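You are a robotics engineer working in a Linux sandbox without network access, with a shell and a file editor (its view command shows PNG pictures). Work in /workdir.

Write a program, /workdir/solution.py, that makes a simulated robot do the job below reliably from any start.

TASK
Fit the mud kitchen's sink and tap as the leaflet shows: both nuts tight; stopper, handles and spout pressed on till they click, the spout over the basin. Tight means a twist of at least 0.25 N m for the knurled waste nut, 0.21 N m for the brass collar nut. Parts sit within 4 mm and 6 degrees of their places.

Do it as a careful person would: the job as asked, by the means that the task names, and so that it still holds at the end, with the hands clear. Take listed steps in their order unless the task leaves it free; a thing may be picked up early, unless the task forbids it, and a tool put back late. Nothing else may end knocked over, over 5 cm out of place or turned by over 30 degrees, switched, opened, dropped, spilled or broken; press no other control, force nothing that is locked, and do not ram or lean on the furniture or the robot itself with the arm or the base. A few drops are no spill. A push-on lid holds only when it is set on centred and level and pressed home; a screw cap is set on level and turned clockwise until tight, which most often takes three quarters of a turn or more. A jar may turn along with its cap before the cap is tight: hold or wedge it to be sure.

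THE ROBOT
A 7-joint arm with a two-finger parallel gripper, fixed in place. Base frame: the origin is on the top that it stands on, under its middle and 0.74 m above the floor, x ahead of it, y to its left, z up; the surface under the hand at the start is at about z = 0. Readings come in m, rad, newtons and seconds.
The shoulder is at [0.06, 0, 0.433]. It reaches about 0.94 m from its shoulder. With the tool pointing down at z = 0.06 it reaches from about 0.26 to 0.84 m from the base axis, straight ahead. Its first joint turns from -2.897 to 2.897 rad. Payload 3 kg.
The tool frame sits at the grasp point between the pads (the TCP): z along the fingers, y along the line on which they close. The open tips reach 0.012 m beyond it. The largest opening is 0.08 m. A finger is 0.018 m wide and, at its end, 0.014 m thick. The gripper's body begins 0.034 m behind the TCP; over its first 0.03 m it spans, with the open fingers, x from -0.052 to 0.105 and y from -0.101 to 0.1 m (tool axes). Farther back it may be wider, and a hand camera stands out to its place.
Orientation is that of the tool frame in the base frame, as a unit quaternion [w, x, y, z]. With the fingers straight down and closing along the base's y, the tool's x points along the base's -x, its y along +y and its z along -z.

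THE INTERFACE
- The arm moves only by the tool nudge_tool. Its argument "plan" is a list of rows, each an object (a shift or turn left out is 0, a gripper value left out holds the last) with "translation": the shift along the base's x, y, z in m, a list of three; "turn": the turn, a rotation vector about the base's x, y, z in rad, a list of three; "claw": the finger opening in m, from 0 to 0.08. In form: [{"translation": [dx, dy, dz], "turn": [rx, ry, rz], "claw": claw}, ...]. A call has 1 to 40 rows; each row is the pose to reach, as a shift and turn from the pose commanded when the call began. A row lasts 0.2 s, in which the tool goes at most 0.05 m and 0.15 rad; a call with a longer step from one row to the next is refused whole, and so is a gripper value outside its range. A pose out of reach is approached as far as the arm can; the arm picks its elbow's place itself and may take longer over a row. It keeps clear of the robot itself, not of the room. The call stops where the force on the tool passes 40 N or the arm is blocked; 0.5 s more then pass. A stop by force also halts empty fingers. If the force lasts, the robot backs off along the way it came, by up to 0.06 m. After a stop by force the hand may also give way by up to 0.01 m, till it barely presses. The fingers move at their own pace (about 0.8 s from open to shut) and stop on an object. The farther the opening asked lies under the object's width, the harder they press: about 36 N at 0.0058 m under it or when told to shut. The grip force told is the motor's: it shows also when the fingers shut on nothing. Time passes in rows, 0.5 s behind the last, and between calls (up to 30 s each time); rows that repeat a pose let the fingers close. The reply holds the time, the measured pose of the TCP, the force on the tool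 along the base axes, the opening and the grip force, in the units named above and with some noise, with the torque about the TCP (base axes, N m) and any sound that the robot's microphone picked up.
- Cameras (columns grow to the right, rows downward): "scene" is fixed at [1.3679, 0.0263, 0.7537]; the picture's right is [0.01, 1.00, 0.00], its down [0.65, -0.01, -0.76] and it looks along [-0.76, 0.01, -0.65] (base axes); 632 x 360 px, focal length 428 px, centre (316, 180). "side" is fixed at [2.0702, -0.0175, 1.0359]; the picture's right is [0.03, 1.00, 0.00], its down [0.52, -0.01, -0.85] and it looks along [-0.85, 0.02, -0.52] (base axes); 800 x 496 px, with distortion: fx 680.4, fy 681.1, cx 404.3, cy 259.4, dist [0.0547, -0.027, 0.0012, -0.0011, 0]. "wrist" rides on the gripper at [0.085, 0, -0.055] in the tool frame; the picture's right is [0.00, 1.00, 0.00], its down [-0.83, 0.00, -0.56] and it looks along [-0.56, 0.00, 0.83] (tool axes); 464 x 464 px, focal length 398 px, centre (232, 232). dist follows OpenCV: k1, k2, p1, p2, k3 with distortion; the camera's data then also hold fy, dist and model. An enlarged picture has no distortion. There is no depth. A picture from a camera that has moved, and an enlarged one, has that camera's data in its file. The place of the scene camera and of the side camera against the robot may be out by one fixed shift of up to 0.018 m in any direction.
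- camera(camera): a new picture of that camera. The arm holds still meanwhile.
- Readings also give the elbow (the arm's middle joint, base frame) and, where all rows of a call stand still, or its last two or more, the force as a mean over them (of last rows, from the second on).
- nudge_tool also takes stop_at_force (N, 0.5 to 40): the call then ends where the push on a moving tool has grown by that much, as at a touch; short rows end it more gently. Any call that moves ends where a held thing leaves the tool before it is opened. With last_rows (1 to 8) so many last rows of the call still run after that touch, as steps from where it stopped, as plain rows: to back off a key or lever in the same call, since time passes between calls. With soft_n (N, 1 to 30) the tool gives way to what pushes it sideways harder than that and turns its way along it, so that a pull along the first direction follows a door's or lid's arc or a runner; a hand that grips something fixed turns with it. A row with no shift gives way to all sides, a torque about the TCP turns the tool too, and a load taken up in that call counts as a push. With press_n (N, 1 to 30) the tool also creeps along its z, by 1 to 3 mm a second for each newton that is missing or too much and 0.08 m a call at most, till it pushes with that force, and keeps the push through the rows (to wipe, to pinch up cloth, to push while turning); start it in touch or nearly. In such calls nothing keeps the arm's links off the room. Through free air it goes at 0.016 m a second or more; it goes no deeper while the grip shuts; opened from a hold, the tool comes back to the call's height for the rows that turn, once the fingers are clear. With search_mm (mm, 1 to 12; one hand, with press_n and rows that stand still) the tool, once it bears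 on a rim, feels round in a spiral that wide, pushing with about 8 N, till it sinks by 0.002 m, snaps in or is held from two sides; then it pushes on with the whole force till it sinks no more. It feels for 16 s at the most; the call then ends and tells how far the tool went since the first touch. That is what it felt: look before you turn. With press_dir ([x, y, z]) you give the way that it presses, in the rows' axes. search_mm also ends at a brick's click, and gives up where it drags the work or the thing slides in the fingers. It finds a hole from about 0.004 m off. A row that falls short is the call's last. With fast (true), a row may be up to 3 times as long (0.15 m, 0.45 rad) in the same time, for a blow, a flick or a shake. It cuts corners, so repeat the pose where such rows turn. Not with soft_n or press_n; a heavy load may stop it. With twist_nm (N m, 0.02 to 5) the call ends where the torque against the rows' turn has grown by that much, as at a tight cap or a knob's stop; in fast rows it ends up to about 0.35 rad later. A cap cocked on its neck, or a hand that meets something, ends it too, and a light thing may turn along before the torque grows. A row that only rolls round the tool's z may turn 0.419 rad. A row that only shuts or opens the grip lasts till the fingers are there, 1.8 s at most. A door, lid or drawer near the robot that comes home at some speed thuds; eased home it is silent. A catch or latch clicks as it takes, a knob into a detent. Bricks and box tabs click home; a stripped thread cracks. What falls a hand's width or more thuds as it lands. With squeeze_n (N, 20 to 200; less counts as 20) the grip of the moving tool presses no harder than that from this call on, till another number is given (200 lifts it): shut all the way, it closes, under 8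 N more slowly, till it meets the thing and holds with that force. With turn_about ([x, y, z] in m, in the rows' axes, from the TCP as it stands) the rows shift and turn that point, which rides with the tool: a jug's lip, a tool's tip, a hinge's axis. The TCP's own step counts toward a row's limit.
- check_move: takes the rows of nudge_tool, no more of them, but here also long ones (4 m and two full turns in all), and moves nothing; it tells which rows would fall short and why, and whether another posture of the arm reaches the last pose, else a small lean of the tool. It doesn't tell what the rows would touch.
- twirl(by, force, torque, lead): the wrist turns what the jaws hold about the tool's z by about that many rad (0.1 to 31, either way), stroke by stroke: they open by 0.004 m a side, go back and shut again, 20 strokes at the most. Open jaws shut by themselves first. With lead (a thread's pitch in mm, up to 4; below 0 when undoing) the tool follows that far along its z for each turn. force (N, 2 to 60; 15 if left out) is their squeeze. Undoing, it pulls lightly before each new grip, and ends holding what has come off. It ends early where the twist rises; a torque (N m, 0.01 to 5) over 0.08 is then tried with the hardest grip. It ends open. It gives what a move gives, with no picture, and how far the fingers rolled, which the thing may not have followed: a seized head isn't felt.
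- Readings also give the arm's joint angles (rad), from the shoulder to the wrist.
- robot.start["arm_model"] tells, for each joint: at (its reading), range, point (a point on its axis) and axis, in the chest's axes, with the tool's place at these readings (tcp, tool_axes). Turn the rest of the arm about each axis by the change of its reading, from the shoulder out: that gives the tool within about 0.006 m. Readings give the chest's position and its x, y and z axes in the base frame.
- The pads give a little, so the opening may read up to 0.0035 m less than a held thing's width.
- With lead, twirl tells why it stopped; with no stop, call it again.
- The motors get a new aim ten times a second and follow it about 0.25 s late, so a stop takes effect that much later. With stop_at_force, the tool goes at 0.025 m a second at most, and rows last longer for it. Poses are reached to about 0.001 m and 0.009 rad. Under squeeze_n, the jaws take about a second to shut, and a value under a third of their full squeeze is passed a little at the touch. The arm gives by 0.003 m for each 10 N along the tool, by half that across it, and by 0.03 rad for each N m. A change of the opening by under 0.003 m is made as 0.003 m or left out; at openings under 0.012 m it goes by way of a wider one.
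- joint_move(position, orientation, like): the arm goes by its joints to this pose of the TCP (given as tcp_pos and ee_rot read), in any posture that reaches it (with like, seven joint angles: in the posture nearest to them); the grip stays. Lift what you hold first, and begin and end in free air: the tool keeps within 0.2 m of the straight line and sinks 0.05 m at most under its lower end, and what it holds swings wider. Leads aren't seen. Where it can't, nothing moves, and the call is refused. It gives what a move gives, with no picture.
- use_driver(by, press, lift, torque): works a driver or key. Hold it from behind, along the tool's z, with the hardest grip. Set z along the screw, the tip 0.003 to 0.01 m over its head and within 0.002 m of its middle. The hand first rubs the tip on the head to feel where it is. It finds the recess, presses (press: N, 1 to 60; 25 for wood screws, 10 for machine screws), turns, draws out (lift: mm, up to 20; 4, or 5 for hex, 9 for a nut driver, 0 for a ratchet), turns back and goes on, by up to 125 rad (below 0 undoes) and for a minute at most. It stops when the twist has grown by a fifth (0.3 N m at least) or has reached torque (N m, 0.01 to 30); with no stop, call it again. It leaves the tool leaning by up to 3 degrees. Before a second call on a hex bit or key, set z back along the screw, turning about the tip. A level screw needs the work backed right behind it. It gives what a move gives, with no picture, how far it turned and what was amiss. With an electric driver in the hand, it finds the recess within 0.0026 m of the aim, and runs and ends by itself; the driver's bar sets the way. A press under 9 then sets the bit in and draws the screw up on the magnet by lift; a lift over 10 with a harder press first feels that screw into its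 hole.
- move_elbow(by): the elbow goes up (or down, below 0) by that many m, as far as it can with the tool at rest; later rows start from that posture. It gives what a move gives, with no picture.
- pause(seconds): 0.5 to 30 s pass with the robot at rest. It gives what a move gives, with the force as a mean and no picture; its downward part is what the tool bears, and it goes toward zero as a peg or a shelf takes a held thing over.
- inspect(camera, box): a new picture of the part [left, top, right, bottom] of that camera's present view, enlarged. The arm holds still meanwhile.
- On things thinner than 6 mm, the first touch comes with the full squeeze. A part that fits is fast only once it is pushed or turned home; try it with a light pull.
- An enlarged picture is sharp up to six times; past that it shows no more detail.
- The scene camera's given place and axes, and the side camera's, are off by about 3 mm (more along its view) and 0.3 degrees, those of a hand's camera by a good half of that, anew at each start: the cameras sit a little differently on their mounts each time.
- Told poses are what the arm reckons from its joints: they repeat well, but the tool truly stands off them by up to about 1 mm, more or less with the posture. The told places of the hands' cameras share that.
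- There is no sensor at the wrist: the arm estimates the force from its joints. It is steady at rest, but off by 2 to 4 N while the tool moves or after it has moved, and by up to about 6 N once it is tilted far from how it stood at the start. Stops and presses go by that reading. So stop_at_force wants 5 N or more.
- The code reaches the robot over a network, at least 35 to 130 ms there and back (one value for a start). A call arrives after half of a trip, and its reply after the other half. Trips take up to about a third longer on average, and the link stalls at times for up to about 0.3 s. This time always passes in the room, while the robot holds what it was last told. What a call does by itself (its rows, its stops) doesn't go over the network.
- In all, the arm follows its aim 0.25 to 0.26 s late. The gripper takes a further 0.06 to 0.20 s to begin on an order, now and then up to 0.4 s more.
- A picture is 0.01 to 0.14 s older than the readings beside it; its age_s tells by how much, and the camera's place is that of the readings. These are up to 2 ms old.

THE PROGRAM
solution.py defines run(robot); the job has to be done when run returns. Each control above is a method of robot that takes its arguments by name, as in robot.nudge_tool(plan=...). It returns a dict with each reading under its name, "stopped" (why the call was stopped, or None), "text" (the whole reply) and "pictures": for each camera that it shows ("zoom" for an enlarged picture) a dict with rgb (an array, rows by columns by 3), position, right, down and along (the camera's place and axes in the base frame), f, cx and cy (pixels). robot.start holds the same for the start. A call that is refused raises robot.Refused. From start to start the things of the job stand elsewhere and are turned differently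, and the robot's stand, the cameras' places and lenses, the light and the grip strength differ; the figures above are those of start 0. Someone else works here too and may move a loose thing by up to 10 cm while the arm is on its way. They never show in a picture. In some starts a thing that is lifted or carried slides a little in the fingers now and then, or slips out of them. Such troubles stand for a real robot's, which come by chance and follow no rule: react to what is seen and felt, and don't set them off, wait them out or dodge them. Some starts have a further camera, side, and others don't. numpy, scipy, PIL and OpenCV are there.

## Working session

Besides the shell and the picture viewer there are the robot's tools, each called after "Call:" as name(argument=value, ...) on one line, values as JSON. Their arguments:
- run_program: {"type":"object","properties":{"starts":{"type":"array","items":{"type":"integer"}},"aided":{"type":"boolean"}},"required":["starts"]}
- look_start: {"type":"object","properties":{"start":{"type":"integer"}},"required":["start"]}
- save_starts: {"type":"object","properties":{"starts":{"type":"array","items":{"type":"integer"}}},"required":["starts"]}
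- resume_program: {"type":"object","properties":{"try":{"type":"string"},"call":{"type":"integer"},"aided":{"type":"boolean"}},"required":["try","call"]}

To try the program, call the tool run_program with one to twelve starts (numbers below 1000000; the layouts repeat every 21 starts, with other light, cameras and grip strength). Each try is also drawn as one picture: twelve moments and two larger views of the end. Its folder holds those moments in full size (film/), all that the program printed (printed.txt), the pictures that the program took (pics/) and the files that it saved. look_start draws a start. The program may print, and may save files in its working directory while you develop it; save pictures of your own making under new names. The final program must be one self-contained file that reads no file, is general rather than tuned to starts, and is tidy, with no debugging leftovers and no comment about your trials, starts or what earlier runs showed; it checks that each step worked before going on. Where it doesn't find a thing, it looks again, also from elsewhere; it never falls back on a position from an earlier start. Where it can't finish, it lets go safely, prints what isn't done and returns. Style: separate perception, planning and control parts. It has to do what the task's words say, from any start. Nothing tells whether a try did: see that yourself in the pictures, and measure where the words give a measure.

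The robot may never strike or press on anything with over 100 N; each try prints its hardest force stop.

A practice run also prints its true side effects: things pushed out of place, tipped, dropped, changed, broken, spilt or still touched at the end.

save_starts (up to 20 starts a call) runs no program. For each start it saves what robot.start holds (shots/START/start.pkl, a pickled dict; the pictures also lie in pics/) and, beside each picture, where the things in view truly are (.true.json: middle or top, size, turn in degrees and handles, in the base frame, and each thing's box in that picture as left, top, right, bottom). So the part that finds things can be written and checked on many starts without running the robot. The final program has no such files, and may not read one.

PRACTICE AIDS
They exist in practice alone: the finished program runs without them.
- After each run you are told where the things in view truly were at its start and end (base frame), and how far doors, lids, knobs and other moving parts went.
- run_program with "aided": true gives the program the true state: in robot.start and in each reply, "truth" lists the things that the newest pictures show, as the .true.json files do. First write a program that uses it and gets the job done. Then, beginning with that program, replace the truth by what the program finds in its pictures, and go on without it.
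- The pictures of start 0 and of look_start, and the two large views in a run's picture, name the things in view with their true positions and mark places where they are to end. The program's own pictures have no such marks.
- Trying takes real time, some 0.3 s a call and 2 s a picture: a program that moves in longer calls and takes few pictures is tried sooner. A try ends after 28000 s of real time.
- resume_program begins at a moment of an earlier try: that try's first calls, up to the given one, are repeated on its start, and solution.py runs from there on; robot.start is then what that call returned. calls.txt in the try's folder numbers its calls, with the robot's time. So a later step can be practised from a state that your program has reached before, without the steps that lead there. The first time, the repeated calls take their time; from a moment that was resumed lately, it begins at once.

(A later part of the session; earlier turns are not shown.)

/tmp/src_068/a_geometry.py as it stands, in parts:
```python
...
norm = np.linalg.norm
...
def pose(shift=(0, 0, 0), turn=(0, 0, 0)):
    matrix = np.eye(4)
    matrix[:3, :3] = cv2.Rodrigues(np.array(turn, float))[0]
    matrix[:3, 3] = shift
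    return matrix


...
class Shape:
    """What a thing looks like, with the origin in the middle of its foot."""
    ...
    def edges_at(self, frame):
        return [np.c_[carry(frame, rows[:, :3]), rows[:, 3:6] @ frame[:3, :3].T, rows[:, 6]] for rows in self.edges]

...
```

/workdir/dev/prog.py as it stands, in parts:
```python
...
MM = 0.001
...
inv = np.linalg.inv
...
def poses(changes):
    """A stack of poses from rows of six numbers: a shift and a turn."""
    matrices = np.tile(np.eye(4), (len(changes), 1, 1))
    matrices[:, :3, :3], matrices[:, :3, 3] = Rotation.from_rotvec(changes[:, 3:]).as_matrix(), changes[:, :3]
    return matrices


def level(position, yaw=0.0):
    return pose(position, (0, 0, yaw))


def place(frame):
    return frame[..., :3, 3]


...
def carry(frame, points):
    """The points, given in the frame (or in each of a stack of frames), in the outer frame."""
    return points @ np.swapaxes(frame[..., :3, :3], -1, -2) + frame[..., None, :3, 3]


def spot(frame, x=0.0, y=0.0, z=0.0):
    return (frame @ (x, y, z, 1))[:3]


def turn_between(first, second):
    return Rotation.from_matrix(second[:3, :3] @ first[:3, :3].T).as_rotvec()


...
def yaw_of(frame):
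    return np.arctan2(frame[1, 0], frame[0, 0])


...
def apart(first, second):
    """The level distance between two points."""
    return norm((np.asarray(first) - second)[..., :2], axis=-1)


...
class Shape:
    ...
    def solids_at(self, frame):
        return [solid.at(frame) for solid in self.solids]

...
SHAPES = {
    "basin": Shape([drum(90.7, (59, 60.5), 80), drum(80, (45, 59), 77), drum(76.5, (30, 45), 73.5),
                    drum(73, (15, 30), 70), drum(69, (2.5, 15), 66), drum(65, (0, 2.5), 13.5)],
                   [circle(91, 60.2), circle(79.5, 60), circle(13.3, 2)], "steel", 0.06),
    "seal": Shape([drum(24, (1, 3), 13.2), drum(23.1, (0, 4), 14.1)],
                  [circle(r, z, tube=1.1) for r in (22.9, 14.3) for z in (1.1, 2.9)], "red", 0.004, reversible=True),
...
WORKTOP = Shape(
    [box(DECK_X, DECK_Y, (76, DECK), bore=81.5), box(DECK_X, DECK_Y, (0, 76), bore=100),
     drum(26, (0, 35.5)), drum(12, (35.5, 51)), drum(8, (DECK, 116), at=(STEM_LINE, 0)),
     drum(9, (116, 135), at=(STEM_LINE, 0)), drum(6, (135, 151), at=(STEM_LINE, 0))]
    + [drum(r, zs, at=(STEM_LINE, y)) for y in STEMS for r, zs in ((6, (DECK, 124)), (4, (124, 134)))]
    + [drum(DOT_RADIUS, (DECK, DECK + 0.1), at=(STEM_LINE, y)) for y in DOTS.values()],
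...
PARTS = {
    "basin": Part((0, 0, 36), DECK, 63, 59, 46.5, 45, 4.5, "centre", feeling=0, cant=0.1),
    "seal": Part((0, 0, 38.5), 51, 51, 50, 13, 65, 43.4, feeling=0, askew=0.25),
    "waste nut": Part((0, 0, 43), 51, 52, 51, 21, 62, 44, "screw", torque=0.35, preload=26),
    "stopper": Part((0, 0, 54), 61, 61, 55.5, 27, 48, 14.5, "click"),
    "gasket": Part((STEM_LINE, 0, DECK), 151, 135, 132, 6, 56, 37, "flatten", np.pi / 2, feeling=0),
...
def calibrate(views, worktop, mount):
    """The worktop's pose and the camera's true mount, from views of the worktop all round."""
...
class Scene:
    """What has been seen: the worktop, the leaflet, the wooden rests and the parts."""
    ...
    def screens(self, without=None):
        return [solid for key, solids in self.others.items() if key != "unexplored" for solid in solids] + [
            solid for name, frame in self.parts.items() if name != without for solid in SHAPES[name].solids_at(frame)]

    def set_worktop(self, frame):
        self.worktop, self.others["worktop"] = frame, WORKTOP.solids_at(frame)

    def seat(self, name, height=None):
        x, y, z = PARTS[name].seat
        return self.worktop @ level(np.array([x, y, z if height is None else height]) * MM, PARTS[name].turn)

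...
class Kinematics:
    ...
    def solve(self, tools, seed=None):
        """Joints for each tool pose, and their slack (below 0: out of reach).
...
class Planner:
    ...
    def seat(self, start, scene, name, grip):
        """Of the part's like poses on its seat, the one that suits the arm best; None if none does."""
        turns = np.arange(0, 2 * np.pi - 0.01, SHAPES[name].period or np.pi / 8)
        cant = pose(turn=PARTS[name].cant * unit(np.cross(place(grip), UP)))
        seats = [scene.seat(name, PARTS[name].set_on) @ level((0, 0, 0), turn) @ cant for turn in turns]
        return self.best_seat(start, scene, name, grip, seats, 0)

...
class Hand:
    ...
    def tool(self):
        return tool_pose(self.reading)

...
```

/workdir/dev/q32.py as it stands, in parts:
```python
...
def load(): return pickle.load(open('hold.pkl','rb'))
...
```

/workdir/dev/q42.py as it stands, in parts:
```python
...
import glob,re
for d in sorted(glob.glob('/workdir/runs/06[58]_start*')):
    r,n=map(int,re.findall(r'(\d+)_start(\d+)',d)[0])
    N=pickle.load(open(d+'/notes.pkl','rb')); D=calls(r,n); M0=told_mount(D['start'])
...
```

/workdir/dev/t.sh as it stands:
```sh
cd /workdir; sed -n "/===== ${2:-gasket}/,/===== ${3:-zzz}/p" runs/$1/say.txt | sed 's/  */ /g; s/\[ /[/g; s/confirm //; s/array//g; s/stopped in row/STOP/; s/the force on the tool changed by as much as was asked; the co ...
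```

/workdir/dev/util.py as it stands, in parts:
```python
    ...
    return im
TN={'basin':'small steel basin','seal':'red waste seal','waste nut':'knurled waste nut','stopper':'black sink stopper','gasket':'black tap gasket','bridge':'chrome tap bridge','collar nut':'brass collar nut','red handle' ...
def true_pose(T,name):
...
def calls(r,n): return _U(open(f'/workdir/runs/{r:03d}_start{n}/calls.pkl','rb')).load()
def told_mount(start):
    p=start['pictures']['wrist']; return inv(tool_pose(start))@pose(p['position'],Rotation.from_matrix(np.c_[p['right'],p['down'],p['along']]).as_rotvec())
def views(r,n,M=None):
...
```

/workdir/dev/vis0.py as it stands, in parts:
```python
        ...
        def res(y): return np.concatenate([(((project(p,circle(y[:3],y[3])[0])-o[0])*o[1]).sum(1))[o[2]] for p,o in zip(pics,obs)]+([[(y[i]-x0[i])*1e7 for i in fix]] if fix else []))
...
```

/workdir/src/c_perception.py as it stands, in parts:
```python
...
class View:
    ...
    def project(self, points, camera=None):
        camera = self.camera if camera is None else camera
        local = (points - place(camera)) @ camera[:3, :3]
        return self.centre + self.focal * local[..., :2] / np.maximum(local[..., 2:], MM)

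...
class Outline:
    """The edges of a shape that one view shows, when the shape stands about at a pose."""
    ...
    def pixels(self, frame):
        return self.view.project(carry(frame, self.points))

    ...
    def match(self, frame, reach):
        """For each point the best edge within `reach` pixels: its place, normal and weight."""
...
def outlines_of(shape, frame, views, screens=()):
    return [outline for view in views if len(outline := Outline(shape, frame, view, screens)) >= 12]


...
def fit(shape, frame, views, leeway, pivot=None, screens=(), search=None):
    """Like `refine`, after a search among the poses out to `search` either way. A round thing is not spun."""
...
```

View /workdir/v.png

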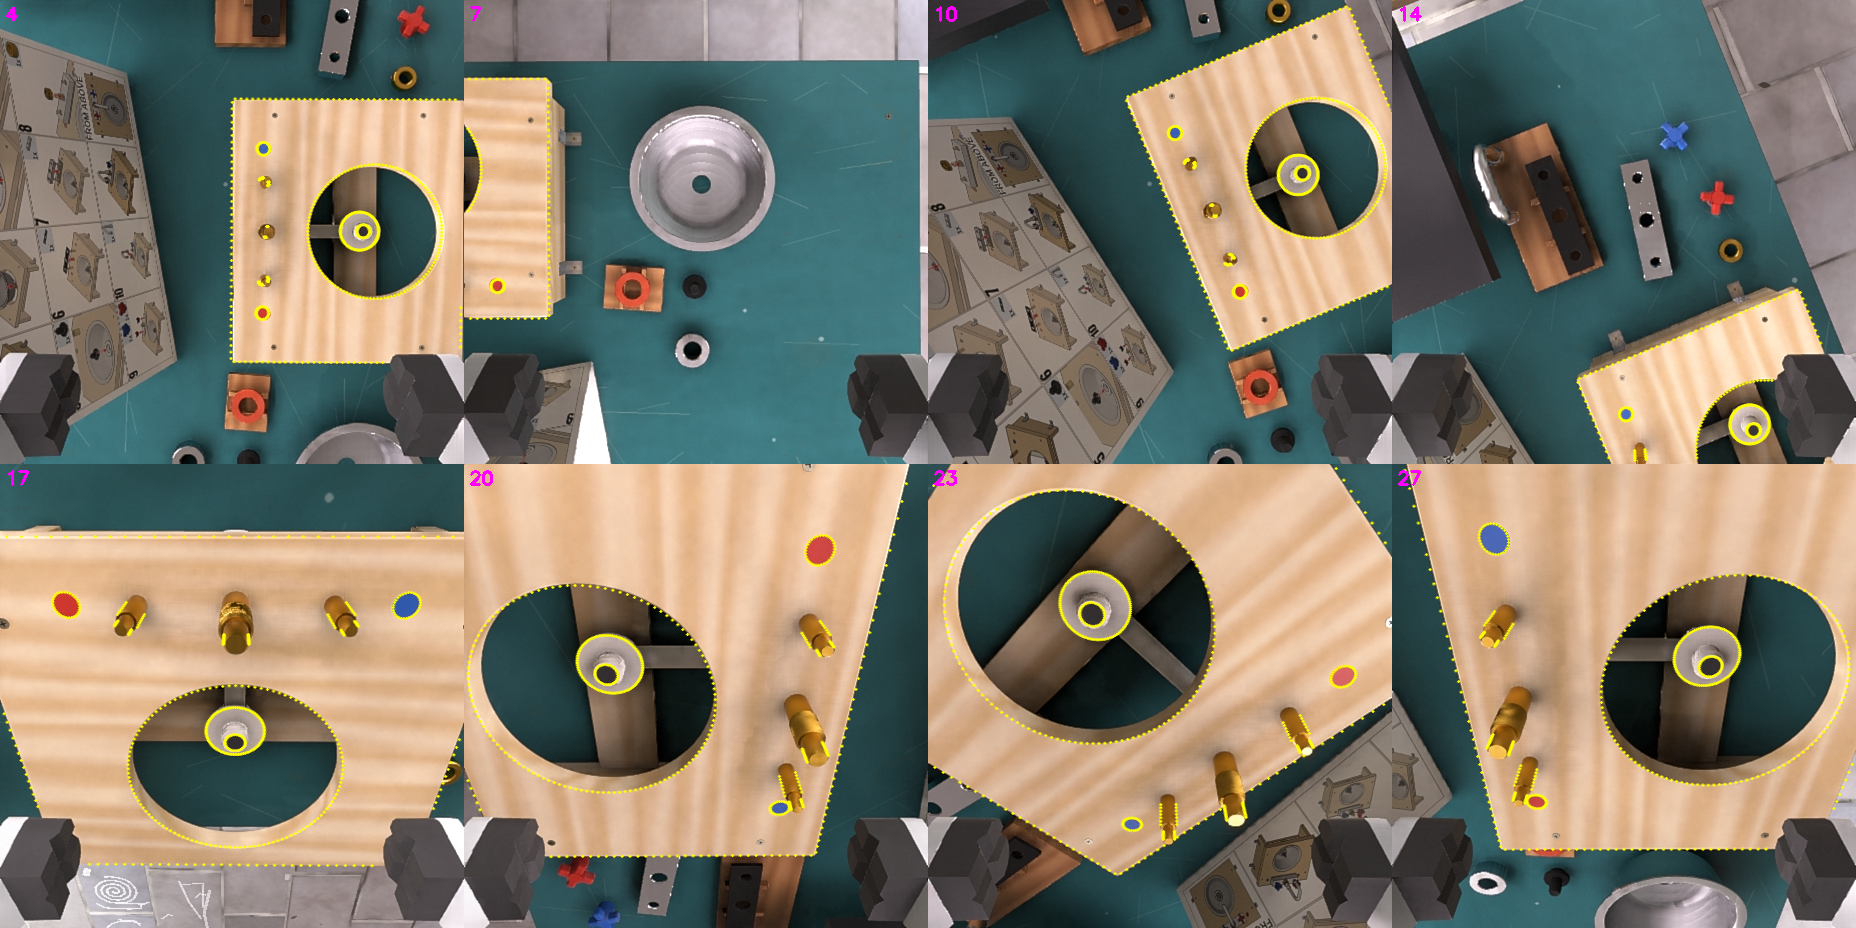

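```bash
cd /workdir/dev; cat > q44.py <<'E'
from util import *
for r,n in [(68,56),(68,48),(65,34),(65,37),(65,36)]:
    N=pickle.load(open(f'/workdir/runs/{r:03d}_start{n}/notes.pkl','rb')); D=calls(r,n); M0=told_mount(D['start'])
    cal=[e for e in N if e[1]=='calib'][0]; W,M=cal[2],cal[3]
    Vs=[v for v in views(r,n,M) if v.n<=cal[0]]
    print(r,n)
    for v in Vs:
        ol=outlines_of(WORKTOP,W,[v])
        if ol:
            o=ol[0]; t,nr,w=o.match(W,3); res=((o.pixels(W)-t)*nr).sum(1); k=w>0.5
            s=np.linalg.lstsq(nr[k],res[k],rcond=None)[0]
            print('  view',v.n,len(o),'rms %.2f'%np.sqrt(np.median(res[k]**2)),'shift',s)
    W0=level(place(W),yaw_of(W))
    for lab,sub in (('all',Vs[-4:]+Vs[-7:-4]),('around',Vs[-4:]),('+1st',Vs)):
        w,m=calibrate(sub,W0,M0); dM=inv(M0)@m
        print(' ',lab,'W',place(w)*1e3,'post',spot(w,-0.136,0,0.14)*1e3,'tilt',w[:2,2]*1e3,'dM',place(dM)*1e3,turn_between(np.eye(4),dM)*1e3)
E
python q44.py
```

```text
68 56
  view 4 519 rms 0.82 shift [-1.35 -0.43]
  view 7 120 rms 1.23 shift [1.34 0.97]
  view 10 531 rms 0.57 shift [-0.79  0.41]
  view 14 280 rms 0.42 shift [0.02 0.35]
  view 17 495 rms 0.57 shift [0.34 0.05]
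  view 20 482 rms 0.40 shift [-0.28  0.34]
  view 23 472 rms 0.46 shift [ 0.3  -0.33]
  view 27 484 rms 0.44 shift [ 0.02 -0.19]
  all W [448.41 433.02   0.  ] post [448.47 297.   139.98] tilt [ 5.1  -0.16] dM [ 0.92 -6.25  1.7 ] [-7.43 -2.39  3.31]
  around W [443.33 432.48   0.  ] post [453.85 296.9  140.01] tilt [6.01 0.53] dM [-10.58  -3.57   0.79] [  0.42  39.49 -62.89]
  +1st W [448.4  433.06   0.  ] post [448.44 297.09 140.03] tilt [4.66 0.2 ] dM [ 1.31 -6.06  1.68] [-6.85 -3.87  2.84]
68 48
  view 7 108 rms 0.43 shift [0.65 0.03]
  view 11 566 rms 0.57 shift [0.09 0.79]
  view 14 93 rms 0.71 shift [-0.61  1.05]
  view 18 480 rms 0.40 shift [0.6  0.52]
  view 21 277 rms 0.51 shift [ 0.39 -0.5 ]
  view 25 494 rms 0.59 shift [-0.14  0.04]
  view 28 467 rms 0.36 shift [0.13 0.15]
  view 31 462 rms 0.28 shift [-0.19 -0.04]
  view 35 470 rms 0.50 shift [-0.55  0.29]
  all W [ 432.87 -351.06   -0.  ] post [ 297.21 -350.76  140.33] tilt [2.42 2.35] dM [ 0.17 -0.74  0.24] [-3.82  5.07  2.53]
  around W [ 433.14 -351.     -0.  ] post [ 297.29 -350.86  140.15] tilt [1.13 1.04] dM [ 2.48 -1.05  0.18] [-4.95 -3.28  0.94]
  +1st W [ 432.8 -351.1   -0. ] post [ 297.12 -350.8   140.31] tilt [2.3  0.99] dM [ 0.24 -1.2   0.33] [-5.3   4.95  2.8 ]
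65 34
  view 4 524 rms 0.55 shift [0.26 0.01]
  view 7 119 rms 0.28 shift [ 0.24 -0.34]
  view 10 518 rms 0.48 shift [-0.13 -0.04]
  view 14 276 rms 0.38 shift [0.04 0.28]
  view 17 489 rms 0.45 shift [ 0.08 -0.35]
  view 20 480 rms 0.34 shift [ 0.16 -0.08]
  view 23 465 rms 0.42 shift [-0.37  0.06]
  view 27 474 rms 0.33 shift [0.05 0.22]
  all W [449.67 434.19  -0.  ] post [449.78 298.04 139.85] tilt [ 0.16 -1.08] dM [-2.02  1.01  6.23] [-1.43  0.35  1.25]
  around W [437.79 433.01  -0.  ] post [462.24 298.92 139.71] tilt [ 0.57 -2.06] dM [-26.17   3.42   7.51] [   0.01   93.27 -152.08]
  +1st W [449.64 434.21  -0.  ] post [449.78 298.04 139.84] tilt [ 0.46 -1.18] dM [-2.19  1.04  6.25] [-1.31  0.98  1.65]
65 37
  view 7 122 rms 0.33 shift [ 0.37 -0.47]
  view 10 562 rms 0.58 shift [ 0.11 -0.29]
  view 14 95 rms 0.64 shift [0.62 0.18]
  view 17 481 rms 0.80 shift [-0.04 -0.57]
  view 21 239 rms 0.64 shift [-0.71  0.16]
  view 25 494 rms 0.57 shift [ 0.01 -0.5 ]
  view 28 482 rms 0.53 shift [0.07 0.41]
  view 31 471 rms 0.59 shift [ 0.24 -0.44]
  view 35 482 rms 0.52 shift [-0.07  0.25]
  all W [ 433.95 -350.15   -0.  ] post [ 297.96 -350.12  140.  ] tilt [0.03 0.27] dM [-0.94 -1.17 -5.44] [ 2.03 -3.54  0.42]
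  around W [ 433.89 -342.62   -0.  ] post [ 298.76 -358.18  139.98] tilt [-0.21  0.48] dM [-18.33  -0.31  -4.88] [  1.78  58.98 -97.1 ]
  +1st W [ 434.08 -350.14   -0.  ] post [ 297.97 -350.06  139.89] tilt [-0.8  -0.01] dM [-1.08 -1.16 -5.23] [ 2.36 -3.1   1.09]
65 36
  view 3 248 rms 0.63 shift [ 0.11 -0.38]
  view 6 558 rms 0.69 shift [-0.04  0.09]
  view 10 122 rms 0.45 shift [0.18 0.11]
  view 13 515 rms 0.68 shift [ 0.29 -0.29]
  view 17 277 rms 0.63 shift [ 0.23 -0.28]
  view 20 492 rms 0.65 shift [-0.01 -0.32]
  view 23 471 rms 0.51 shift [0.06 0.28]
  view 26 467 rms 0.56 shift [-0.19 -0.23]
  view 30 470 rms 0.51 shift [0.2  0.15]
  all W [624.82 -10.29  -0.  ] post [ 528.58 -106.6   139.86] tilt [-0.53 -0.96] dM [ 0.17 -0.15  3.14] [-5.09 -1.56 -3.96]
  around W [625.02 -10.69  -0.  ] post [ 528.31 -106.46  139.9 ] tilt [ 0.27 -1.31] dM [1.23 0.48 2.67] [-2.99 -5.47  0.25]
  +1st W [624.89 -10.28  -0.  ] post [ 528.58 -106.52  139.85] tilt [-0.78 -0.79] dM [ 0.19 -0.2   3.36] [-5.26 -1.68 -3.29]
```

```bash
cd /workdir/dev; cat > q45.py <<'E'
from util import *
import glob,re,time
def calib2(views, worktop, mount, st=0.0005, sr=0.001, mt=0.002, mr=0.003, tilt=0.001):
    leeway = np.array([0.01, 0.01, 0, tilt, tilt, 0.03] + [mt] * 3 + [mr] * 3+([st]*3+[sr]*3)*len(views))
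    def corrected(values):
        c=poses((values*leeway).reshape(-1,6))
        return worktop@c[0], mount@c[1], c[2:]
    def misses(values):
        frame, camera, errs = corrected(values)
        return np.concatenate([((o.view.project(carry(frame, o.points), o.view.tool @ errs[views.index(o.view)] @ camera) - targets)
                                * normals).sum(1) * weights for o, (targets, normals, weights) in found] + [values])
    values = np.zeros(len(leeway))
    for reach in (10, 6, 4, 3, 2):
        frame, camera, errs = corrected(values)
        for view,e in zip(views,errs):
            view.camera = view.tool @ e @ camera
        found = [(o, o.match(frame, reach)) for o in outlines_of(WORKTOP, frame, views)]
        for _ in range(4):
            r=misses(values); J=np.array([(misses(values+0.01*e)-r)/0.01 for e in np.eye(len(values))])
            w=1/(1+(r/(reach/4))**2); w[-len(values):]=1
            values=values-np.linalg.solve((J*w)@J.T,(J*w)@r)
    return corrected(values)[:2]
out={}
for d in sorted(glob.glob('/workdir/runs/06[58]_start*')):
    r,n=map(int,re.findall(r'(\d+)_start(\d+)',d)[0])
    N=pickle.load(open(d+'/notes.pkl','rb')); D=calls(r,n); M0=told_mount(D['start'])
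    cal=[e for e in N if e[1]=='calib'][0]; W,M=cal[2],cal[3]
    Vall=views(r,n,M); Vs=[v for v in Vall if v.n<=cal[0]][-7:]; Vd={v.n:v for v in Vall}
    W0=level(place(W),yaw_of(W)); t=time.time()
    cands={'A':(W,M),'B':calib2(Vs,W0,M0),'C':calib2(Vs,W0,M0,0.0003,0.0005)}
    t=time.time()-t
    line=''
    for lab,(w,m) in cands.items():
        errs=[]
        for nm in ('gasket','bridge','collar nut','red handle','blue handle','spout'):
            sc=Scene(); sc.set_worktop(w)
            es=[e for e in N if e[1]==nm and apart(place(e[2]),place(sc.seat(nm)))<0.01 and e[2][2,3]>(PARTS[nm].over+8)*MM]
            if not es: continue
            e=es[0]; v=Vd[e[0]]; v.camera=v.tool@m
            for p in list(PARTS)[:list(PARTS).index(nm)]: sc.parts[p]=sc.seat(p)
            sc.parts[nm]=e[2]
            f,s=fit(WORKTOP,w,[v],(0.002,0.002,0,0,0,0),w,[x for p in sc.parts for x in SHAPES[p].solids_at(sc.parts[p])],(0.004,0.004,0,0,0,0))
            if s>0.6: errs.append(apart(place(f),place(w))*1e3)
        out.setdefault(lab,[]).extend(errs)
        dM=inv(M0)@m
        line+=' | %s %s dM %s'%(lab,np.round(errs,1),np.round(place(dM)*1e3,1))
    print(r,n,'%.0fs'%t,line,flush=True)
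for k,v in out.items(): print(k,np.sqrt(np.mean(np.square(v))),np.median(v),np.percentile(v,95),max(v))
E
python q45.py
```

```text
65 33 2s  | A [0.2 0.6 0.1 0.2 0.3] dM [ 0.4 -1.4  3.6] | B [0.3 0.6 0.1 0.1 0.3] dM [ 0.5 -1.2  3.7] | C [0.2 0.6 0.1 0.1 0.2] dM [ 0.5 -1.3  3.6]
65 34 2s  | A [0.7 0.6 0.3 0.6] dM [-2.   1.   6.2] | B [0.4 0.3 0.2 0.6] dM [-1.7  1.3  6.2] | C [0.6 0.3 0.2 0.6] dM [-1.8  1.3  6.2]
65 35 2s  | A [0.3 0.9 0.7 0.1 0.5] dM [2.  0.4 1.6] | B [0.2 1.  0.5 0.1 0.5] dM [1.7 0.5 1.9] | C [0.3 0.9 0.5 0.  0.5] dM [1.8 0.6 1.8]
65 36 2s  | A [0.7 2.6 0.3 0.4 1.6] dM [ 0.2 -0.2  3.1] | B [0.5 0.5 0.2 0.7 1.5] dM [0.2 0.9 2.8] | C [0.5 2.5 0.1 0.6 1.5] dM [0.1 0.7 2.8]
65 37 2s  | A [1.1 0.5 0.5 0.4 0.9] dM [-0.9 -1.2 -5.4] | B [0.8 0.6 0.5 0.3 0.7] dM [-1.2 -1.2 -5. ] | C [0.8 0.6 0.4 0.4 0.8] dM [-1.2 -1.3 -5.2]
65 38 2s  | A [1.  0.7 0.6 0.2 0.5] dM [-2.3  0.2  0.3] | B [1.5 0.6 0.4 0.3 0.3] dM [-2.1  0.6  0.6] | C [1.  0.6 0.5 0.4 0.3] dM [-2.1  0.5  0.5]
65 39 2s  | A [0.6 0.5 0.3 0.3 0.4 0.9] dM [ 1.1 -1.1  3.1] | B [0.6 0.4 0.3 0.3 0.1 1.1] dM [ 1.3 -1.4  2.9] | C [0.5 0.3 0.2 0.2 0.1 1. ] dM [ 1.3 -1.4  3. ]
65 40 2s  | A [0.4 0.8 0.4 0.8 0.7] dM [ 1.  -0.1 -0.6] | B [1.6 0.2 0.4 0.1 0.6] dM [ 1.3 -1.1 -0.4] | C [0.6 0.2 0.3 0.2 0.6] dM [ 1.3 -1.  -0.4]
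65 42 2s  | A [1.3 1.  0.5 0.6 0.8] dM [-1.3 -0.9  2.2] | B [1.  0.7 0.3 0.4 0.7] dM [-1.3 -0.5  2.1] | C [1.  0.8 0.3 0.4 0.8] dM [-1.3 -0.6  2.1]
65 43 2s  | A [0.1 1.1 0.4 0.3 0.3 0.5] dM [ 0.1 -1.2 -0.2] | B [0.1 1.  1.4 0.2 0.3 0.6] dM [-0.2 -1.2 -0. ] | C [0.1 1.  1.5 0.2 0.2 0.5] dM [-0.2 -1.2 -0.1]
65 44 2s  | A [0.3 0.3 0.8 0.1 0.2 0.4] dM [ 0.2 -2.2  1.1] | B [0.2 0.4 0.4 0.4 0.7 0.6] dM [ 0.3 -1.9  1.3] | C [0.2 0.4 0.6 0.4 0.7 0.5] dM [ 0.2 -2.   1.2]
65 45 2s  | A [] dM [-0.5 -2.6  0.6] | B [] dM [-0.7 -2.3  0.8] | C [] dM [-0.7 -2.4  0.7]
68 46 2s  | A [0.6 0.2 0.8 0.6 1.8] dM [ 0.2 -1.1  0.8] | B [0.3 0.6 0.3 0.3 1.9] dM [ 1.3 -0.8  0.7] | C [0.3 0.3 0.5 0.4 1.9] dM [ 1.2 -0.9  0.7]
68 47 2s  | A [0.2 0.2 0.2 0.4] dM [-0.  -0.7  0.1] | B [0.4 0.2 0.2 0. ] dM [ 0.1 -1.   0.2] | C [0.4 0.4 0.1 0.2 0.2] dM [ 0.  -1.   0.1]
68 48 2s  | A [2.3 2.2 1.2 1.7 0.2] dM [ 0.2 -0.7  0.2] | B [2.2 1.1 0.8 1.1 0.1] dM [ 2.3 -1.   0.2] | C [1.5 1.  0.9 1.  0.1] dM [ 2.1 -1.1  0.3]
68 49 2s  | A [0.2 0.5 0.1 0.1 1.4] dM [ 0.2 -2.5 -1.2] | B [0.3 0.4 0.1 0.2 1.4] dM [ 0.4 -2.7 -1.3] | C [0.2 0.4 0.1 0.3 1.4] dM [ 0.4 -2.7 -1.2]
68 50 2s  | A [0.5 0.2 0.3 0.6 0.3] dM [ 0.6 -2.2 -0. ] | B [0.3 0.6 0.2 0.4 0.5] dM [ 0.5 -2.9  0.1] | C [0.3 0.5 0.2 0.4 0.5] dM [ 0.6 -2.8  0. ]
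68 51 2s  | A [1.2 0.7 0.6 0.4 0.4] dM [-1.2 -1.7 -1.5] | B [0.9 0.5 0.3 0.2 0.3] dM [-0.9 -1.3 -1.6] | C [0.9 0.6 0.3 0.2 0.3] dM [-0.9 -1.3 -1.6]
68 52 2s  | A [0.4 0.5 0.1 0.1 0.2] dM [-0.1  0.3  2.9] | B [0.5 0.4 0.2 0.2 0.2] dM [-0.   0.3  3. ] | C [0.4 0.4 0.2 0.2 0.2] dM [-0.1  0.3  3. ]
68 53 2s  | A [0.9 0.4 0.3 1. ] dM [-1.1 -1.6  2.3] | B [0.8 0.5 0.5 1. ] dM [-1.2 -1.4  2.4] | C [0.8 0.5 0.4 1. ] dM [-1.1 -1.4  2.4]
68 54 2s  | A [0.1 0.5 0.2 0.3 0.9] dM [-2.  -1.   2.7] | B [0.3 0.7 0.4 0.1 0.9] dM [-1.8 -0.9  2.6] | C [0.3 0.7 0.4 0.2 0.9] dM [-1.8 -0.9  2.6]
68 55 2s  | A [1.4 0.6 0.3 0.1 1.6] dM [-1.1 -2.4  4.4] | B [1.5 0.7 0.1 0.3 1.6] dM [-1.2 -2.6  4.5] | C [1.4 0.6 0.2 0.2 1.6] dM [-1.2 -2.6  4.5]
68 56 2s  | A [1.8 1.9 0.4 0.3 1.2 4.1] dM [ 0.9 -6.3  1.7] | B [1.6 0.6 1.  2.  4.4] dM [ 0.1 -3.5  1.1] | C [1.5 0.6 1.4 1.9 4.5] dM [ 0.2 -4.1  1.2]
68 57 2s  | A [0.3 0.9 0.6 0.6 0.4] dM [-0.7 -0.8  1.7] | B [0.3 0.9 0.4 0.3 0.2] dM [-0.4 -0.9  1.7] | C [0.3 0.9 0.5 0.4 0.2] dM [-0.4 -0.9  1.6]
A 0.8822132077202154 0.4988966903321702 1.774493515811946 4.134576082397031
B 0.8205980549239846 0.43685929297526543 1.576017392709237 4.435653225106038
C 0.8197682817070892 0.4199798957894275 1.514833250296359 4.457619967813953
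```

```bash
cd /workdir/dev; sed -n '/^class Shape/,/^def /p' ../src/a_geometry.py; cat > q46.py <<'E'
from util import *
import glob,re
def seatp(n): return level(np.array(PARTS[n].seat)*MM,PARTS[n].turn)
def asm(names,base=True):
    return Shape(WORKTOP.solids+sum([SHAPES[n].solids_at(seatp(n)) for n in names],[]),(WORKTOP.edges if base else [])+sum([SHAPES[n].edges_at(seatp(n)) for n in names],[]),period=2*np.pi)
V={'collar':(asm(['collar nut'],False),(0.002,0.002,0,0,0,0)),
   'c+b':(asm(['collar nut','bridge'],False),(0.002,0.002,0,0,0,0.005)),
   'all2':(asm(['collar nut','bridge']),(0.002,0.002,0,0,0,0)),
   'all6':(asm(['collar nut','bridge']),(0.002,0.002,0.0003,0.004,0.004,0.005))}
res={k:[] for k in V}; res['none']=[]
for d in sorted(glob.glob('/workdir/runs/06[58]_start*'))+sorted(glob.glob('/workdir/runs/05[45]_start*')):
    r,n=map(int,re.findall(r'(\d+)_start(\d+)',d)[0])
    N=pickle.load(open(d+'/notes.pkl','rb')); C=calls(r,n)['calls']
    cal=[e for e in N if e[1]=='calib'][0]; W,M=cal[2],cal[3]
    Vs={v.n:v for v in views(r,n,M)}
    for e in N:
        if e[1]=='spout' and e[2][2,3]>0.158 and apart(place(e[2]),spot(W,-0.136,0))<0.02:
            c=e[0]; v=Vs[c]; rep=C[c-1][2]; tt=rep.get('truth') or C[c-2][2].get('truth')
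            if not tt: break
            tt=tt['things'] if isinstance(tt,dict) else tt
            t=[x for x in tt if x['name']==TN['spout']][0]; col=[x for x in tt if x['name']==TN['collar nut']]
            if not col: break
            sc=Scene(); sc.set_worktop(W)
            for p in list(PARTS)[:9]: sc.parts[p]=sc.seat(p)
            miss=(((np.array(t['centre'])-spot(e[2],0.0412,0,0.0578))-(np.array(col[0]['centre'])-place(sc.parts['collar nut'])))@W[:3,:3]*1e3)[:2]
            if norm(miss)>20: break
            sc.parts['spout']=e[2]; line=''; res['none'].append(norm(miss))
            for k,(sh,lee) in V.items():
                piv=W@pose((-0.136,0,0.14))
                f,s=fit(sh,W,[v],lee,piv,sc.screens(),np.array(lee)*2)
                dd=((spot(f,-0.136,0,0.14)-place(piv))@W[:3,:3]*1e3)[:2]
                line+=' | %s %s %.2f %d'%(k,dd.round(1),s,len(Outline(sh,W,v,sc.screens()))); res[k].append(norm(miss+dd))
            print(r,n,c,'miss',miss.round(1),line)
            break
for k,v in res.items(): print(k,np.sqrt(np.mean(np.square(v))).round(2),np.sort(v)[-4:])
E
python q46.py
```

```text
class Shape:
    """What a thing looks like, with the origin in the middle of its foot."""
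    solids: list
    edges: list
    colour: str = ""
    top: float = 0.0          # height of the face that shows its colour
    period: float = 0.0       # the turn after which it looks the same; 0 for round things
    reversible: bool = False  # it is the same either way up

    def solids_at(self, frame):
        return [solid.at(frame) for solid in self.solids]

    def edges_at(self, frame):
        return [np.c_[carry(frame, rows[:, :3]), rows[:, 3:6] @ frame[:3, :3].T, rows[:, 6]] for rows in self.edges]

    def skin(self, pitch=8 * MM):
        return np.vstack([solid.skin(pitch) for solid in self.solids])

    def surface(self, count):
        """So many points spread over the outside, and the outward directions there."""
        skin = self.skin(2 * MM)
        skin = skin[np.random.default_rng(0).permutation(len(skin))[:8 * count]]
        probes = skin[:, None] + 0.3 * MM * np.vstack([np.eye(3), -np.eye(3)])
        depths = distance_to(self.solids, probes, MM)
        outer = depths.max(1) > 0.15 * MM
        return skin[outer][:count], unit(depths[:, :3] - depths[:, 3:])[outer][:count]

    @cached_property
    def ball(self):
        """The shape's middle, and how far it reaches from there."""
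        skin = self.skin()
        middle = (skin.min(0) + skin.max(0)) / 2
        return middle, norm(skin - middle, axis=1).max()

    def squared(self, frame):
        """Of the poses that look the same, one with z upwards and, if it is round, with y level."""
        if self.reversible and frame[2, 2] < 0:
            frame = frame @ pose(self.top * UP, np.pi * EX)
        if not self.period:
            frame = frame @ level((0, 0, 0), np.arctan2(frame[2, 1], frame[2, 0]))
        return frame
65 33 386 miss [-0.5 -0.6]  | collar [ 0.4 -0.5] 0.89 110 | c+b [ 0.4 -0.5] 0.88 172 | all2 [ 0.4 -0.5] 0.86 275 | all6 [ 0.4 -0.5] 0.86 275
65 34 430 miss [0.1 0.4]  | collar [-0.2 -0.5] 0.86 147 | c+b [-0.2 -0.5] 0.85 180 | all2 [-0.2 -0.5] 0.85 279 | all6 [-0.2 -0.5] 0.84 279
65 35 382 miss [-0.3 -0.6]  | collar [ 0.4 -0.2] 0.88 196 | c+b [ 0.5 -0.2] 0.84 261 | all2 [ 0.5 -0.2] 0.87 350 | all6 [ 0.5 -0.2] 0.87 350
65 36 384 miss [0.2 0.6]  | collar [-0.2 -1.1] 0.88 155 | c+b [-0.3 -1.1] 0.81 202 | all2 [-0.4 -1.4] 0.80 286 | all6 [-0.4 -1.3] 0.80 286
65 37 397 miss [ 0.  -0.1]  | collar [0.3 0.2] 0.87 194 | c+b [0.4 0.2] 0.82 248 | all2 [0.4 0.2] 0.79 334 | all6 [0.4 0.2] 0.80 334
65 38 395 miss [-0.1  0.1]  | collar [ 0.2 -0.1] 0.88 189 | c+b [ 0.4 -0.1] 0.89 257 | all2 [ 0.4 -0.1] 0.90 290 | all6 [ 0.4 -0.1] 0.90 290
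65 39 452 miss [ 0.1 -1. ]  | collar [0.  0.7] 0.93 148 | c+b [-0.1  0.7] 0.86 192 | all2 [-0.   0.7] 0.85 274 | all6 [-0.1  0.7] 0.85 274
65 40 456 miss [-0.7 -0.4]  | collar [0. 0.] 0.00 1 | c+b [-0.1  0.1] 0.86 36 | all2 [0.3 0.4] 0.77 137 | all6 [0.2 0.3] 0.78 137
65 42 423 miss [1.2 0.4]  | collar [-0.4 -1.1] 0.83 105 | c+b [-0.5 -1.1] 0.82 165 | all2 [-0.3 -0.6] 0.80 261 | all6 [-0.4 -1.3] 0.86 261
65 43 392 miss [0.4 0.2]  | collar [ 0.  -0.5] 0.84 167 | c+b [ 0.1 -0.5] 0.79 214 | all2 [ 0.1 -0.5] 0.78 299 | all6 [ 0.1 -0.5] 0.78 299
65 44 399 miss [ 0.4 -0.4]  | collar [-0.5 -0.3] 0.87 162 | c+b [-0.7 -0.4] 0.85 209 | all2 [-0.4 -0.3] 0.80 294 | all6 [-1.2 -0.6] 0.85 294
68 46 405 miss [-0.4  0. ]  | collar [0. 0.] 0.00 2 | c+b [ 0.4 -0.1] 0.94 37 | all2 [0.3 1. ] 0.76 139 | all6 [0.4 0.6] 0.77 139
68 47 416 miss [-0.   0.1]  | collar [-0.1  0. ] 0.89 195 | c+b [0. 0.] 0.86 263 | all2 [-0.1  0. ] 0.88 353 | all6 [-0.  0.] 0.88 353
68 48 398 miss [-0.3 -1.3]  | collar [0.3 0.2] 0.88 162 | c+b [0.2 0.1] 0.82 209 | all2 [0.2 0.2] 0.83 294 | all6 [0.2 0.2] 0.83 294
68 49 729 miss [ 0.8 -0.2]  | collar [-0.2  0. ] 0.95 160 | c+b [-0.3  0. ] 0.89 206 | all2 [-0.2  0.1] 0.85 291 | all6 [-0.3 -0. ] 0.90 291
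68 50 438 miss [0.3 0.1]  | collar [-0. -0.] 0.83 195 | c+b [ 0.2 -0. ] 0.80 263 | all2 [0.2 0. ] 0.84 353 | all6 [0.2 0. ] 0.84 353
68 51 503 miss [-0.  -0.5]  | collar [ 0.5 -0.1] 0.87 178 | c+b [ 0.5 -0. ] 0.82 227 | all2 [ 0.5 -0. ] 0.82 312 | all6 [ 0.5 -0. ] 0.82 312
68 52 493 miss [-0.3 -0.2]  | collar [ 0.1 -0.2] 0.91 23 | c+b [0.4 0. ] 0.89 97 | all2 [0.3 0. ] 0.94 200 | all6 [0.3 0. ] 0.94 200
68 53 403 miss [-0.4 -0.4]  | collar [0.5 0.3] 0.87 107 | c+b [0.5 0.3] 0.88 156 | all2 [0.5 0.4] 0.83 256 | all6 [0.5 0.4] 0.83 256
68 55 434 miss [ 0.3 -1.1]  | collar [0.2 0.7] 0.88 149 | c+b [0.1 0.6] 0.91 236 | all2 [0.2 0.8] 0.89 345 | all6 [0.2 0.7] 0.89 345
68 56 394 miss [0.2 4. ]  | collar [-0.2 -3.2] 0.90 193 | c+b [-0.6 -3.2] 0.92 261 | all2 [-0.5 -3.3] 0.84 351 | all6 [-0.9 -3.3] 0.93 351
68 57 409 miss [0.7 0.3]  | collar [-0.1 -0. ] 0.90 157 | c+b [-0. -0.] 0.84 204 | all2 [-0.1 -0. ] 0.80 287 | all6 [-0. -0.] 0.81 287
54 1 408 miss [-0.3  0.4]  | collar [0. 0.] 0.00 0 | c+b [-0.8  2.2] 0.81 32 | all2 [-0.3  1.4] 0.68 133 | all6 [-1.2  2.5] 0.80 133
54 11 744 miss [ 0.4 -2.3]  | collar [ 0. -0.] 0.00 0 | c+b [ 0. -0.] 0.00 4 | all2 [-2.8  0.4] 0.76 30 | all6 [-3.9  0.2] 0.77 30
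54 14 436 miss [0.7 0.1]  | collar [0.4 0.2] 0.91 195 | c+b [0.3 0.1] 0.89 262 | all2 [0.3 0.1] 0.91 351 | all6 [0.3 0.1] 0.91 351
54 16 457 miss [0.1 1.5]  | collar [ 0.3 -0.6] 0.93 161 | c+b [ 0.4 -0.6] 0.86 208 | all2 [ 0.4 -0.6] 0.86 292 | all6 [ 0.3 -0.6] 0.86 292
54 17 456 miss [-0.4 -0.8]  | collar [0.1 0.2] 0.91 182 | c+b [0.2 0.2] 0.91 243 | all2 [0.2 0.2] 0.91 276 | all6 [0.2 0.2] 0.91 276
54 19 542 miss [-0.2  0.4]  | collar [-0.1 -0.6] 0.87 160 | c+b [-0.1 -0.6] 0.82 205 | all2 [-0.1 -0.6] 0.78 290 | all6 [-0.1 -0.6] 0.78 290
54 2 401 miss [1.  0.2]  | collar [-0. -0.] 0.84 146 | c+b [-0.1 -0. ] 0.81 189 | all2 [-0.1 -0. ] 0.78 271 | all6 [-0.1 -0. ] 0.79 271
54 3 501 miss [0.2 0.4]  | collar [-0.1 -0.2] 0.88 129 | c+b [-0.1 -0.2] 0.81 171 | all2 [-0.1 -0.1] 0.81 253 | all6 [-0.1 -0.1] 0.81 253
54 6 394 miss [ 0.3 -0.1]  | collar [-0.1  0.2] 0.78 176 | c+b [-0.2  0.1] 0.76 226 | all2 [-0.2  0.1] 0.76 312 | all6 [-0.2  0.1] 0.76 312
54 7 453 miss [0.1 0.2]  | collar [0. 0.] 0.00 0 | c+b [0.5 1.6] 0.83 35 | all2 [-0.1  0.8] 0.73 136 | all6 [0.3 0.6] 0.73 136
54 8 488 miss [0.6 0.5]  | collar [-0.2  0.1] 0.86 196 | c+b [-0.2  0.1] 0.85 264 | all2 [-0.2  0.1] 0.88 353 | all6 [-0.2  0.1] 0.88 353
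55 0 403 miss [ 0.4 -1. ]  | collar [ 0.2 -0.1] 0.87 126 | c+b [ 0.1 -0.1] 0.83 188 | all2 [ 0.1 -0. ] 0.83 294 | all6 [ 0.2 -0.1] 0.84 294
55 10 431 miss [0.4 1.5]  | collar [-6.4 -3.3] 0.87 31 | c+b [-0.2  0.1] 0.82 105 | all2 [-0.2  0. ] 0.90 189 | all6 [-0.2  0. ] 0.90 189
55 11 453 miss [-1.2 -0.6]  | collar [ 0.3 -0.2] 0.86 142 | c+b [ 0.3 -0.2] 0.85 206 | all2 [ 0.2 -0.1] 0.80 324 | all6 [ 0.3 -0.2] 0.81 324
55 12 412 miss [ 0.3 -0.1]  | collar [0.2 0.6] 0.92 111 | c+b [0.2 0.5] 0.89 165 | all2 [0.2 0.6] 0.88 259 | all6 [0.2 0.6] 0.88 259
55 13 404 miss [0.3 0.1]  | collar [ 0.1 -0.2] 0.88 151 | c+b [ 0.2 -0.2] 0.86 184 | all2 [ 0.2 -0.1] 0.85 287 | all6 [ 0.2 -0.1] 0.85 287
55 14 434 miss [-0.3  0.1]  | collar [ 0.4 -0. ] 0.91 195 | c+b [ 0.2 -0. ] 0.89 262 | all2 [ 0.2 -0.1] 0.91 351 | all6 [ 0.1 -0.1] 0.91 351
55 16 421 miss [0.1 1.5]  | collar [ 0.2 -0.8] 0.91 156 | c+b [ 0.2 -0.8] 0.87 202 | all2 [ 0.2 -0.7] 0.83 286 | all6 [ 0.  -0.9] 0.86 286
55 3 436 miss [ 0.9 -0.2]  | collar [-0.3  0.6] 0.89 174 | c+b [-0.2  0.6] 0.83 222 | all2 [-0.2  0.6] 0.81 305 | all6 [-0.2  0.6] 0.81 305
55 5 417 miss [-0.3 -0.3]  | collar [ 0.4 -0.3] 0.82 109 | c+b [ 0.3 -0.3] 0.83 165 | all2 [ 0.4 -0.3] 0.80 266 | all6 [ 0.4 -0.3] 0.79 266
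55 7 476 miss [ 1.2 -0.1]  | collar [0.1 0.1] 0.91 178 | c+b [0.2 0.1] 0.85 228 | all2 [0.2 0.1] 0.85 311 | all6 [0.2 0.1] 0.85 311
55 9 397 miss [-0.2 -0. ]  | collar [0. 0.] 0.00 0 | c+b [-0.3 -0.2] 0.90 31 | all2 [-0.3 -0.9] 0.78 129 | all6 [-0.2 -0.7] 0.77 129
collar 1.22 [1.3  1.32 2.37 6.25]
c+b 0.96 [1.61 1.93 2.37 2.8 ]
all2 0.93 [1.37 1.57 1.83 3.11]
all6 1.11 [1.37 1.59 3.26 4.15]
none 1.06 [1.48 1.6  2.37 4.01]
```

```bash
cd /workdir; sh dev/t.sh 068_start54 spout | grep '^[*#]'; echo; for n in basin seal "waste nut" stopper gasket bridge "collar nut" "red handle" "blue handle" spout; do echo "$n: $(for d in runs/06[0-8]_start* runs/05*_start*; do grep -B1 "inspect $n" $d/say.txt; done | grep "confirm $n sup" | sed 's/.*sup //' | awk '{b=int($1*20); h[b]++} END{for(i=8;i<20;i++) printf "%.2f:%d ", i/20, h[i]}')"; done
```

```text
* 381 spout sup 0.85 col 1.00 [-9.4 262.3 10.4] d [-1.1 -0.9 -0. ] r [0. 0. -0.001]
* 385 spout sup 0.78 col 1.00 [-9.4 262.5 10.4] d [-0. 0.2 -0. ] r [-0. 0. 0.002]
# a move was stopped: STOP 6: the held thing left the tool; the commanded pose is now the measured one; trying again
# the spout is not in the fingers
* 405 stray spout 0.39 mid [8. 230.8 62.7] tilt 100 true [48.0, 242.0, 23.0] tilt 108
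* 417 stray spout 0.13 mid [87.4 255.7 66.3] tilt 2 true [48.0, 242.0, 23.0] tilt 108
* 433 stray spout 0.09 mid [469.3 325.2 124. ] tilt 160 true [48.0, 242.0, 23.0] tilt 108
* 444 stray spout 0.19 mid [416.1 312. 164.4] tilt 161 true [48.0, 242.0, 23.0] tilt 108
* 454 stray spout 0.20 mid [478.8 308.1 145.1] tilt 150 true [48.0, 242.0, 23.0] tilt 108
* 469 stray spout 0.70 mid [47.8 243.6 23.6] tilt 108 true [48.0, 242.0, 23.0] tilt 108
* 473 spout sup 0.66 col 0.65 [0.9 294.3 39.3] d [-0.5 0.1 0.3] r [0. 0.003 -0.001]
* 477 spout sup 0.55 col 0.66 [2.9 294.5 39.3] d [2. -0.1 0. ] r [-0.002 -0.027 0.009]
# no way is free; trying again
* 483 spout sup 0.49 col 0.69 [3.4 294.7 119.9] d [0. -0. -0.1] r [0.001 0.001 0.001]
* 485 set down spout 0.0143 0.7034 [-0.031 0.582 0.013 1. ]
# the spout cannot be brought to its seat in this grip; trying again
* 502 stray spout 0.68 mid [15.1 529.7 10.3] tilt 93 true [16.0, 528.0, 10.0] tilt 93
* 506 spout sup 0.74 col 0.73 [-32.4 582.6 12.5] d [0.2 -0. -0.6] r [-0. -0.004 0. ]
* 510 spout sup 0.76 col 0.82 [-32.2 582.4 12.5] d [0.1 0. 0.2] r [0. 0. -0.]
* 514 spout sup 0.74 col 0.86 [-32.3 582.2 52.7] d [-0. 0.3 -0.1] r [0.001 -0. -0.004]
* 524 spout sup 0.87 col 1.00 [450.3 299.1 164.7] d [1.1 -0.5 -1.1] r [-0.003 -0.037 -0.021]
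* 529 set on spout 138.0514 [-0.052 -0.166 2.051]
* 537 spout sup 0.84 col 1.00 [450.1 298.8 134.1] d [1.1 -0.1 -3.8] r [-0.008 0.023 0.047]
* 540 spout sup 0.88 col 1.00 [449.5 298.3 135. ] d [-0.5 0.6 0.8] r [0.004 0.048 0.006]
* 544 spout sup 0.82 col 0.93 [449.7 298.3 135. ] d [-0. -0.1 0.1] r [0.002 -0. 0. ]
* 547 pressed spout 134.7566 16 0
* 548 pressed spout 133.5506 24 1
* 554 spout sup 0.86 col 1.00 [450.6 297.8 134.4] d [0.1 -0.7 -0.7] r [-0.017 -0.003 -0.006]
* 554 inspect spout [0.001 0. 0.018]
# the spout is fitted

basin: 0.40:0 0.45:0 0.50:0 0.55:0 0.60:0 0.65:0 0.70:0 0.75:10 0.80:33 0.85:33 0.90:3 0.95:0 
seal: 0.40:0 0.45:0 0.50:0 0.55:0 0.60:0 0.65:5 0.70:2 0.75:14 0.80:1 0.85:14 0.90:53 0.95:8 
waste nut: 0.40:0 0.45:0 0.50:0 0.55:0 0.60:0 0.65:0 0.70:0 0.75:3 0.80:15 0.85:43 0.90:18 0.95:0 
stopper: 0.40:0 0.45:0 0.50:0 0.55:0 0.60:2 0.65:12 0.70:16 0.75:27 0.80:17 0.85:5 0.90:0 0.95:0 
gasket: 0.40:0 0.45:0 0.50:0 0.55:0 0.60:0 0.65:0 0.70:0 0.75:0 0.80:0 0.85:0 0.90:6 0.95:83 
bridge: 0.40:0 0.45:0 0.50:0 0.55:0 0.60:0 0.65:0 0.70:0 0.75:0 0.80:2 0.85:7 0.90:49 0.95:14 
collar nut: 0.40:0 0.45:0 0.50:0 0.55:0 0.60:0 0.65:0 0.70:0 0.75:0 0.80:1 0.85:16 0.90:51 0.95:4 
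red handle: 0.40:0 0.45:0 0.50:0 0.55:0 0.60:1 0.65:6 0.70:24 0.75:28 0.80:12 0.85:0 0.90:0 0.95:0 
blue handle: 0.40:0 0.45:0 0.50:0 0.55:0 0.60:2 0.65:8 0.70:31 0.75:10 0.80:15 0.85:5 0.90:0 0.95:0 
spout: 0.40:8 0.45:12 0.50:2 0.55:1 0.60:0 0.65:0 0.70:2 0.75:14 0.80:35 0.85:16 0.90:1 0.95:0 grep: runs/050_start17/say.txt: No such file or directory
grep: runs/050_start17/say.txt: No such file or directory
grep: runs/050_start17/say.txt: No such file or directory
grep: runs/050_start17/say.txt: No such file or directory
grep: runs/050_start17/say.txt: No such file or directory
grep: runs/050_start17/say.txt: No such file or directory
grep: runs/050_start17/say.txt: No such file or directory
grep: runs/050_start17/say.txt: No such file or directory
grep: runs/050_start17/say.txt: No such file or directory
grep: runs/050_start17/say.txt: No such file or directory
```

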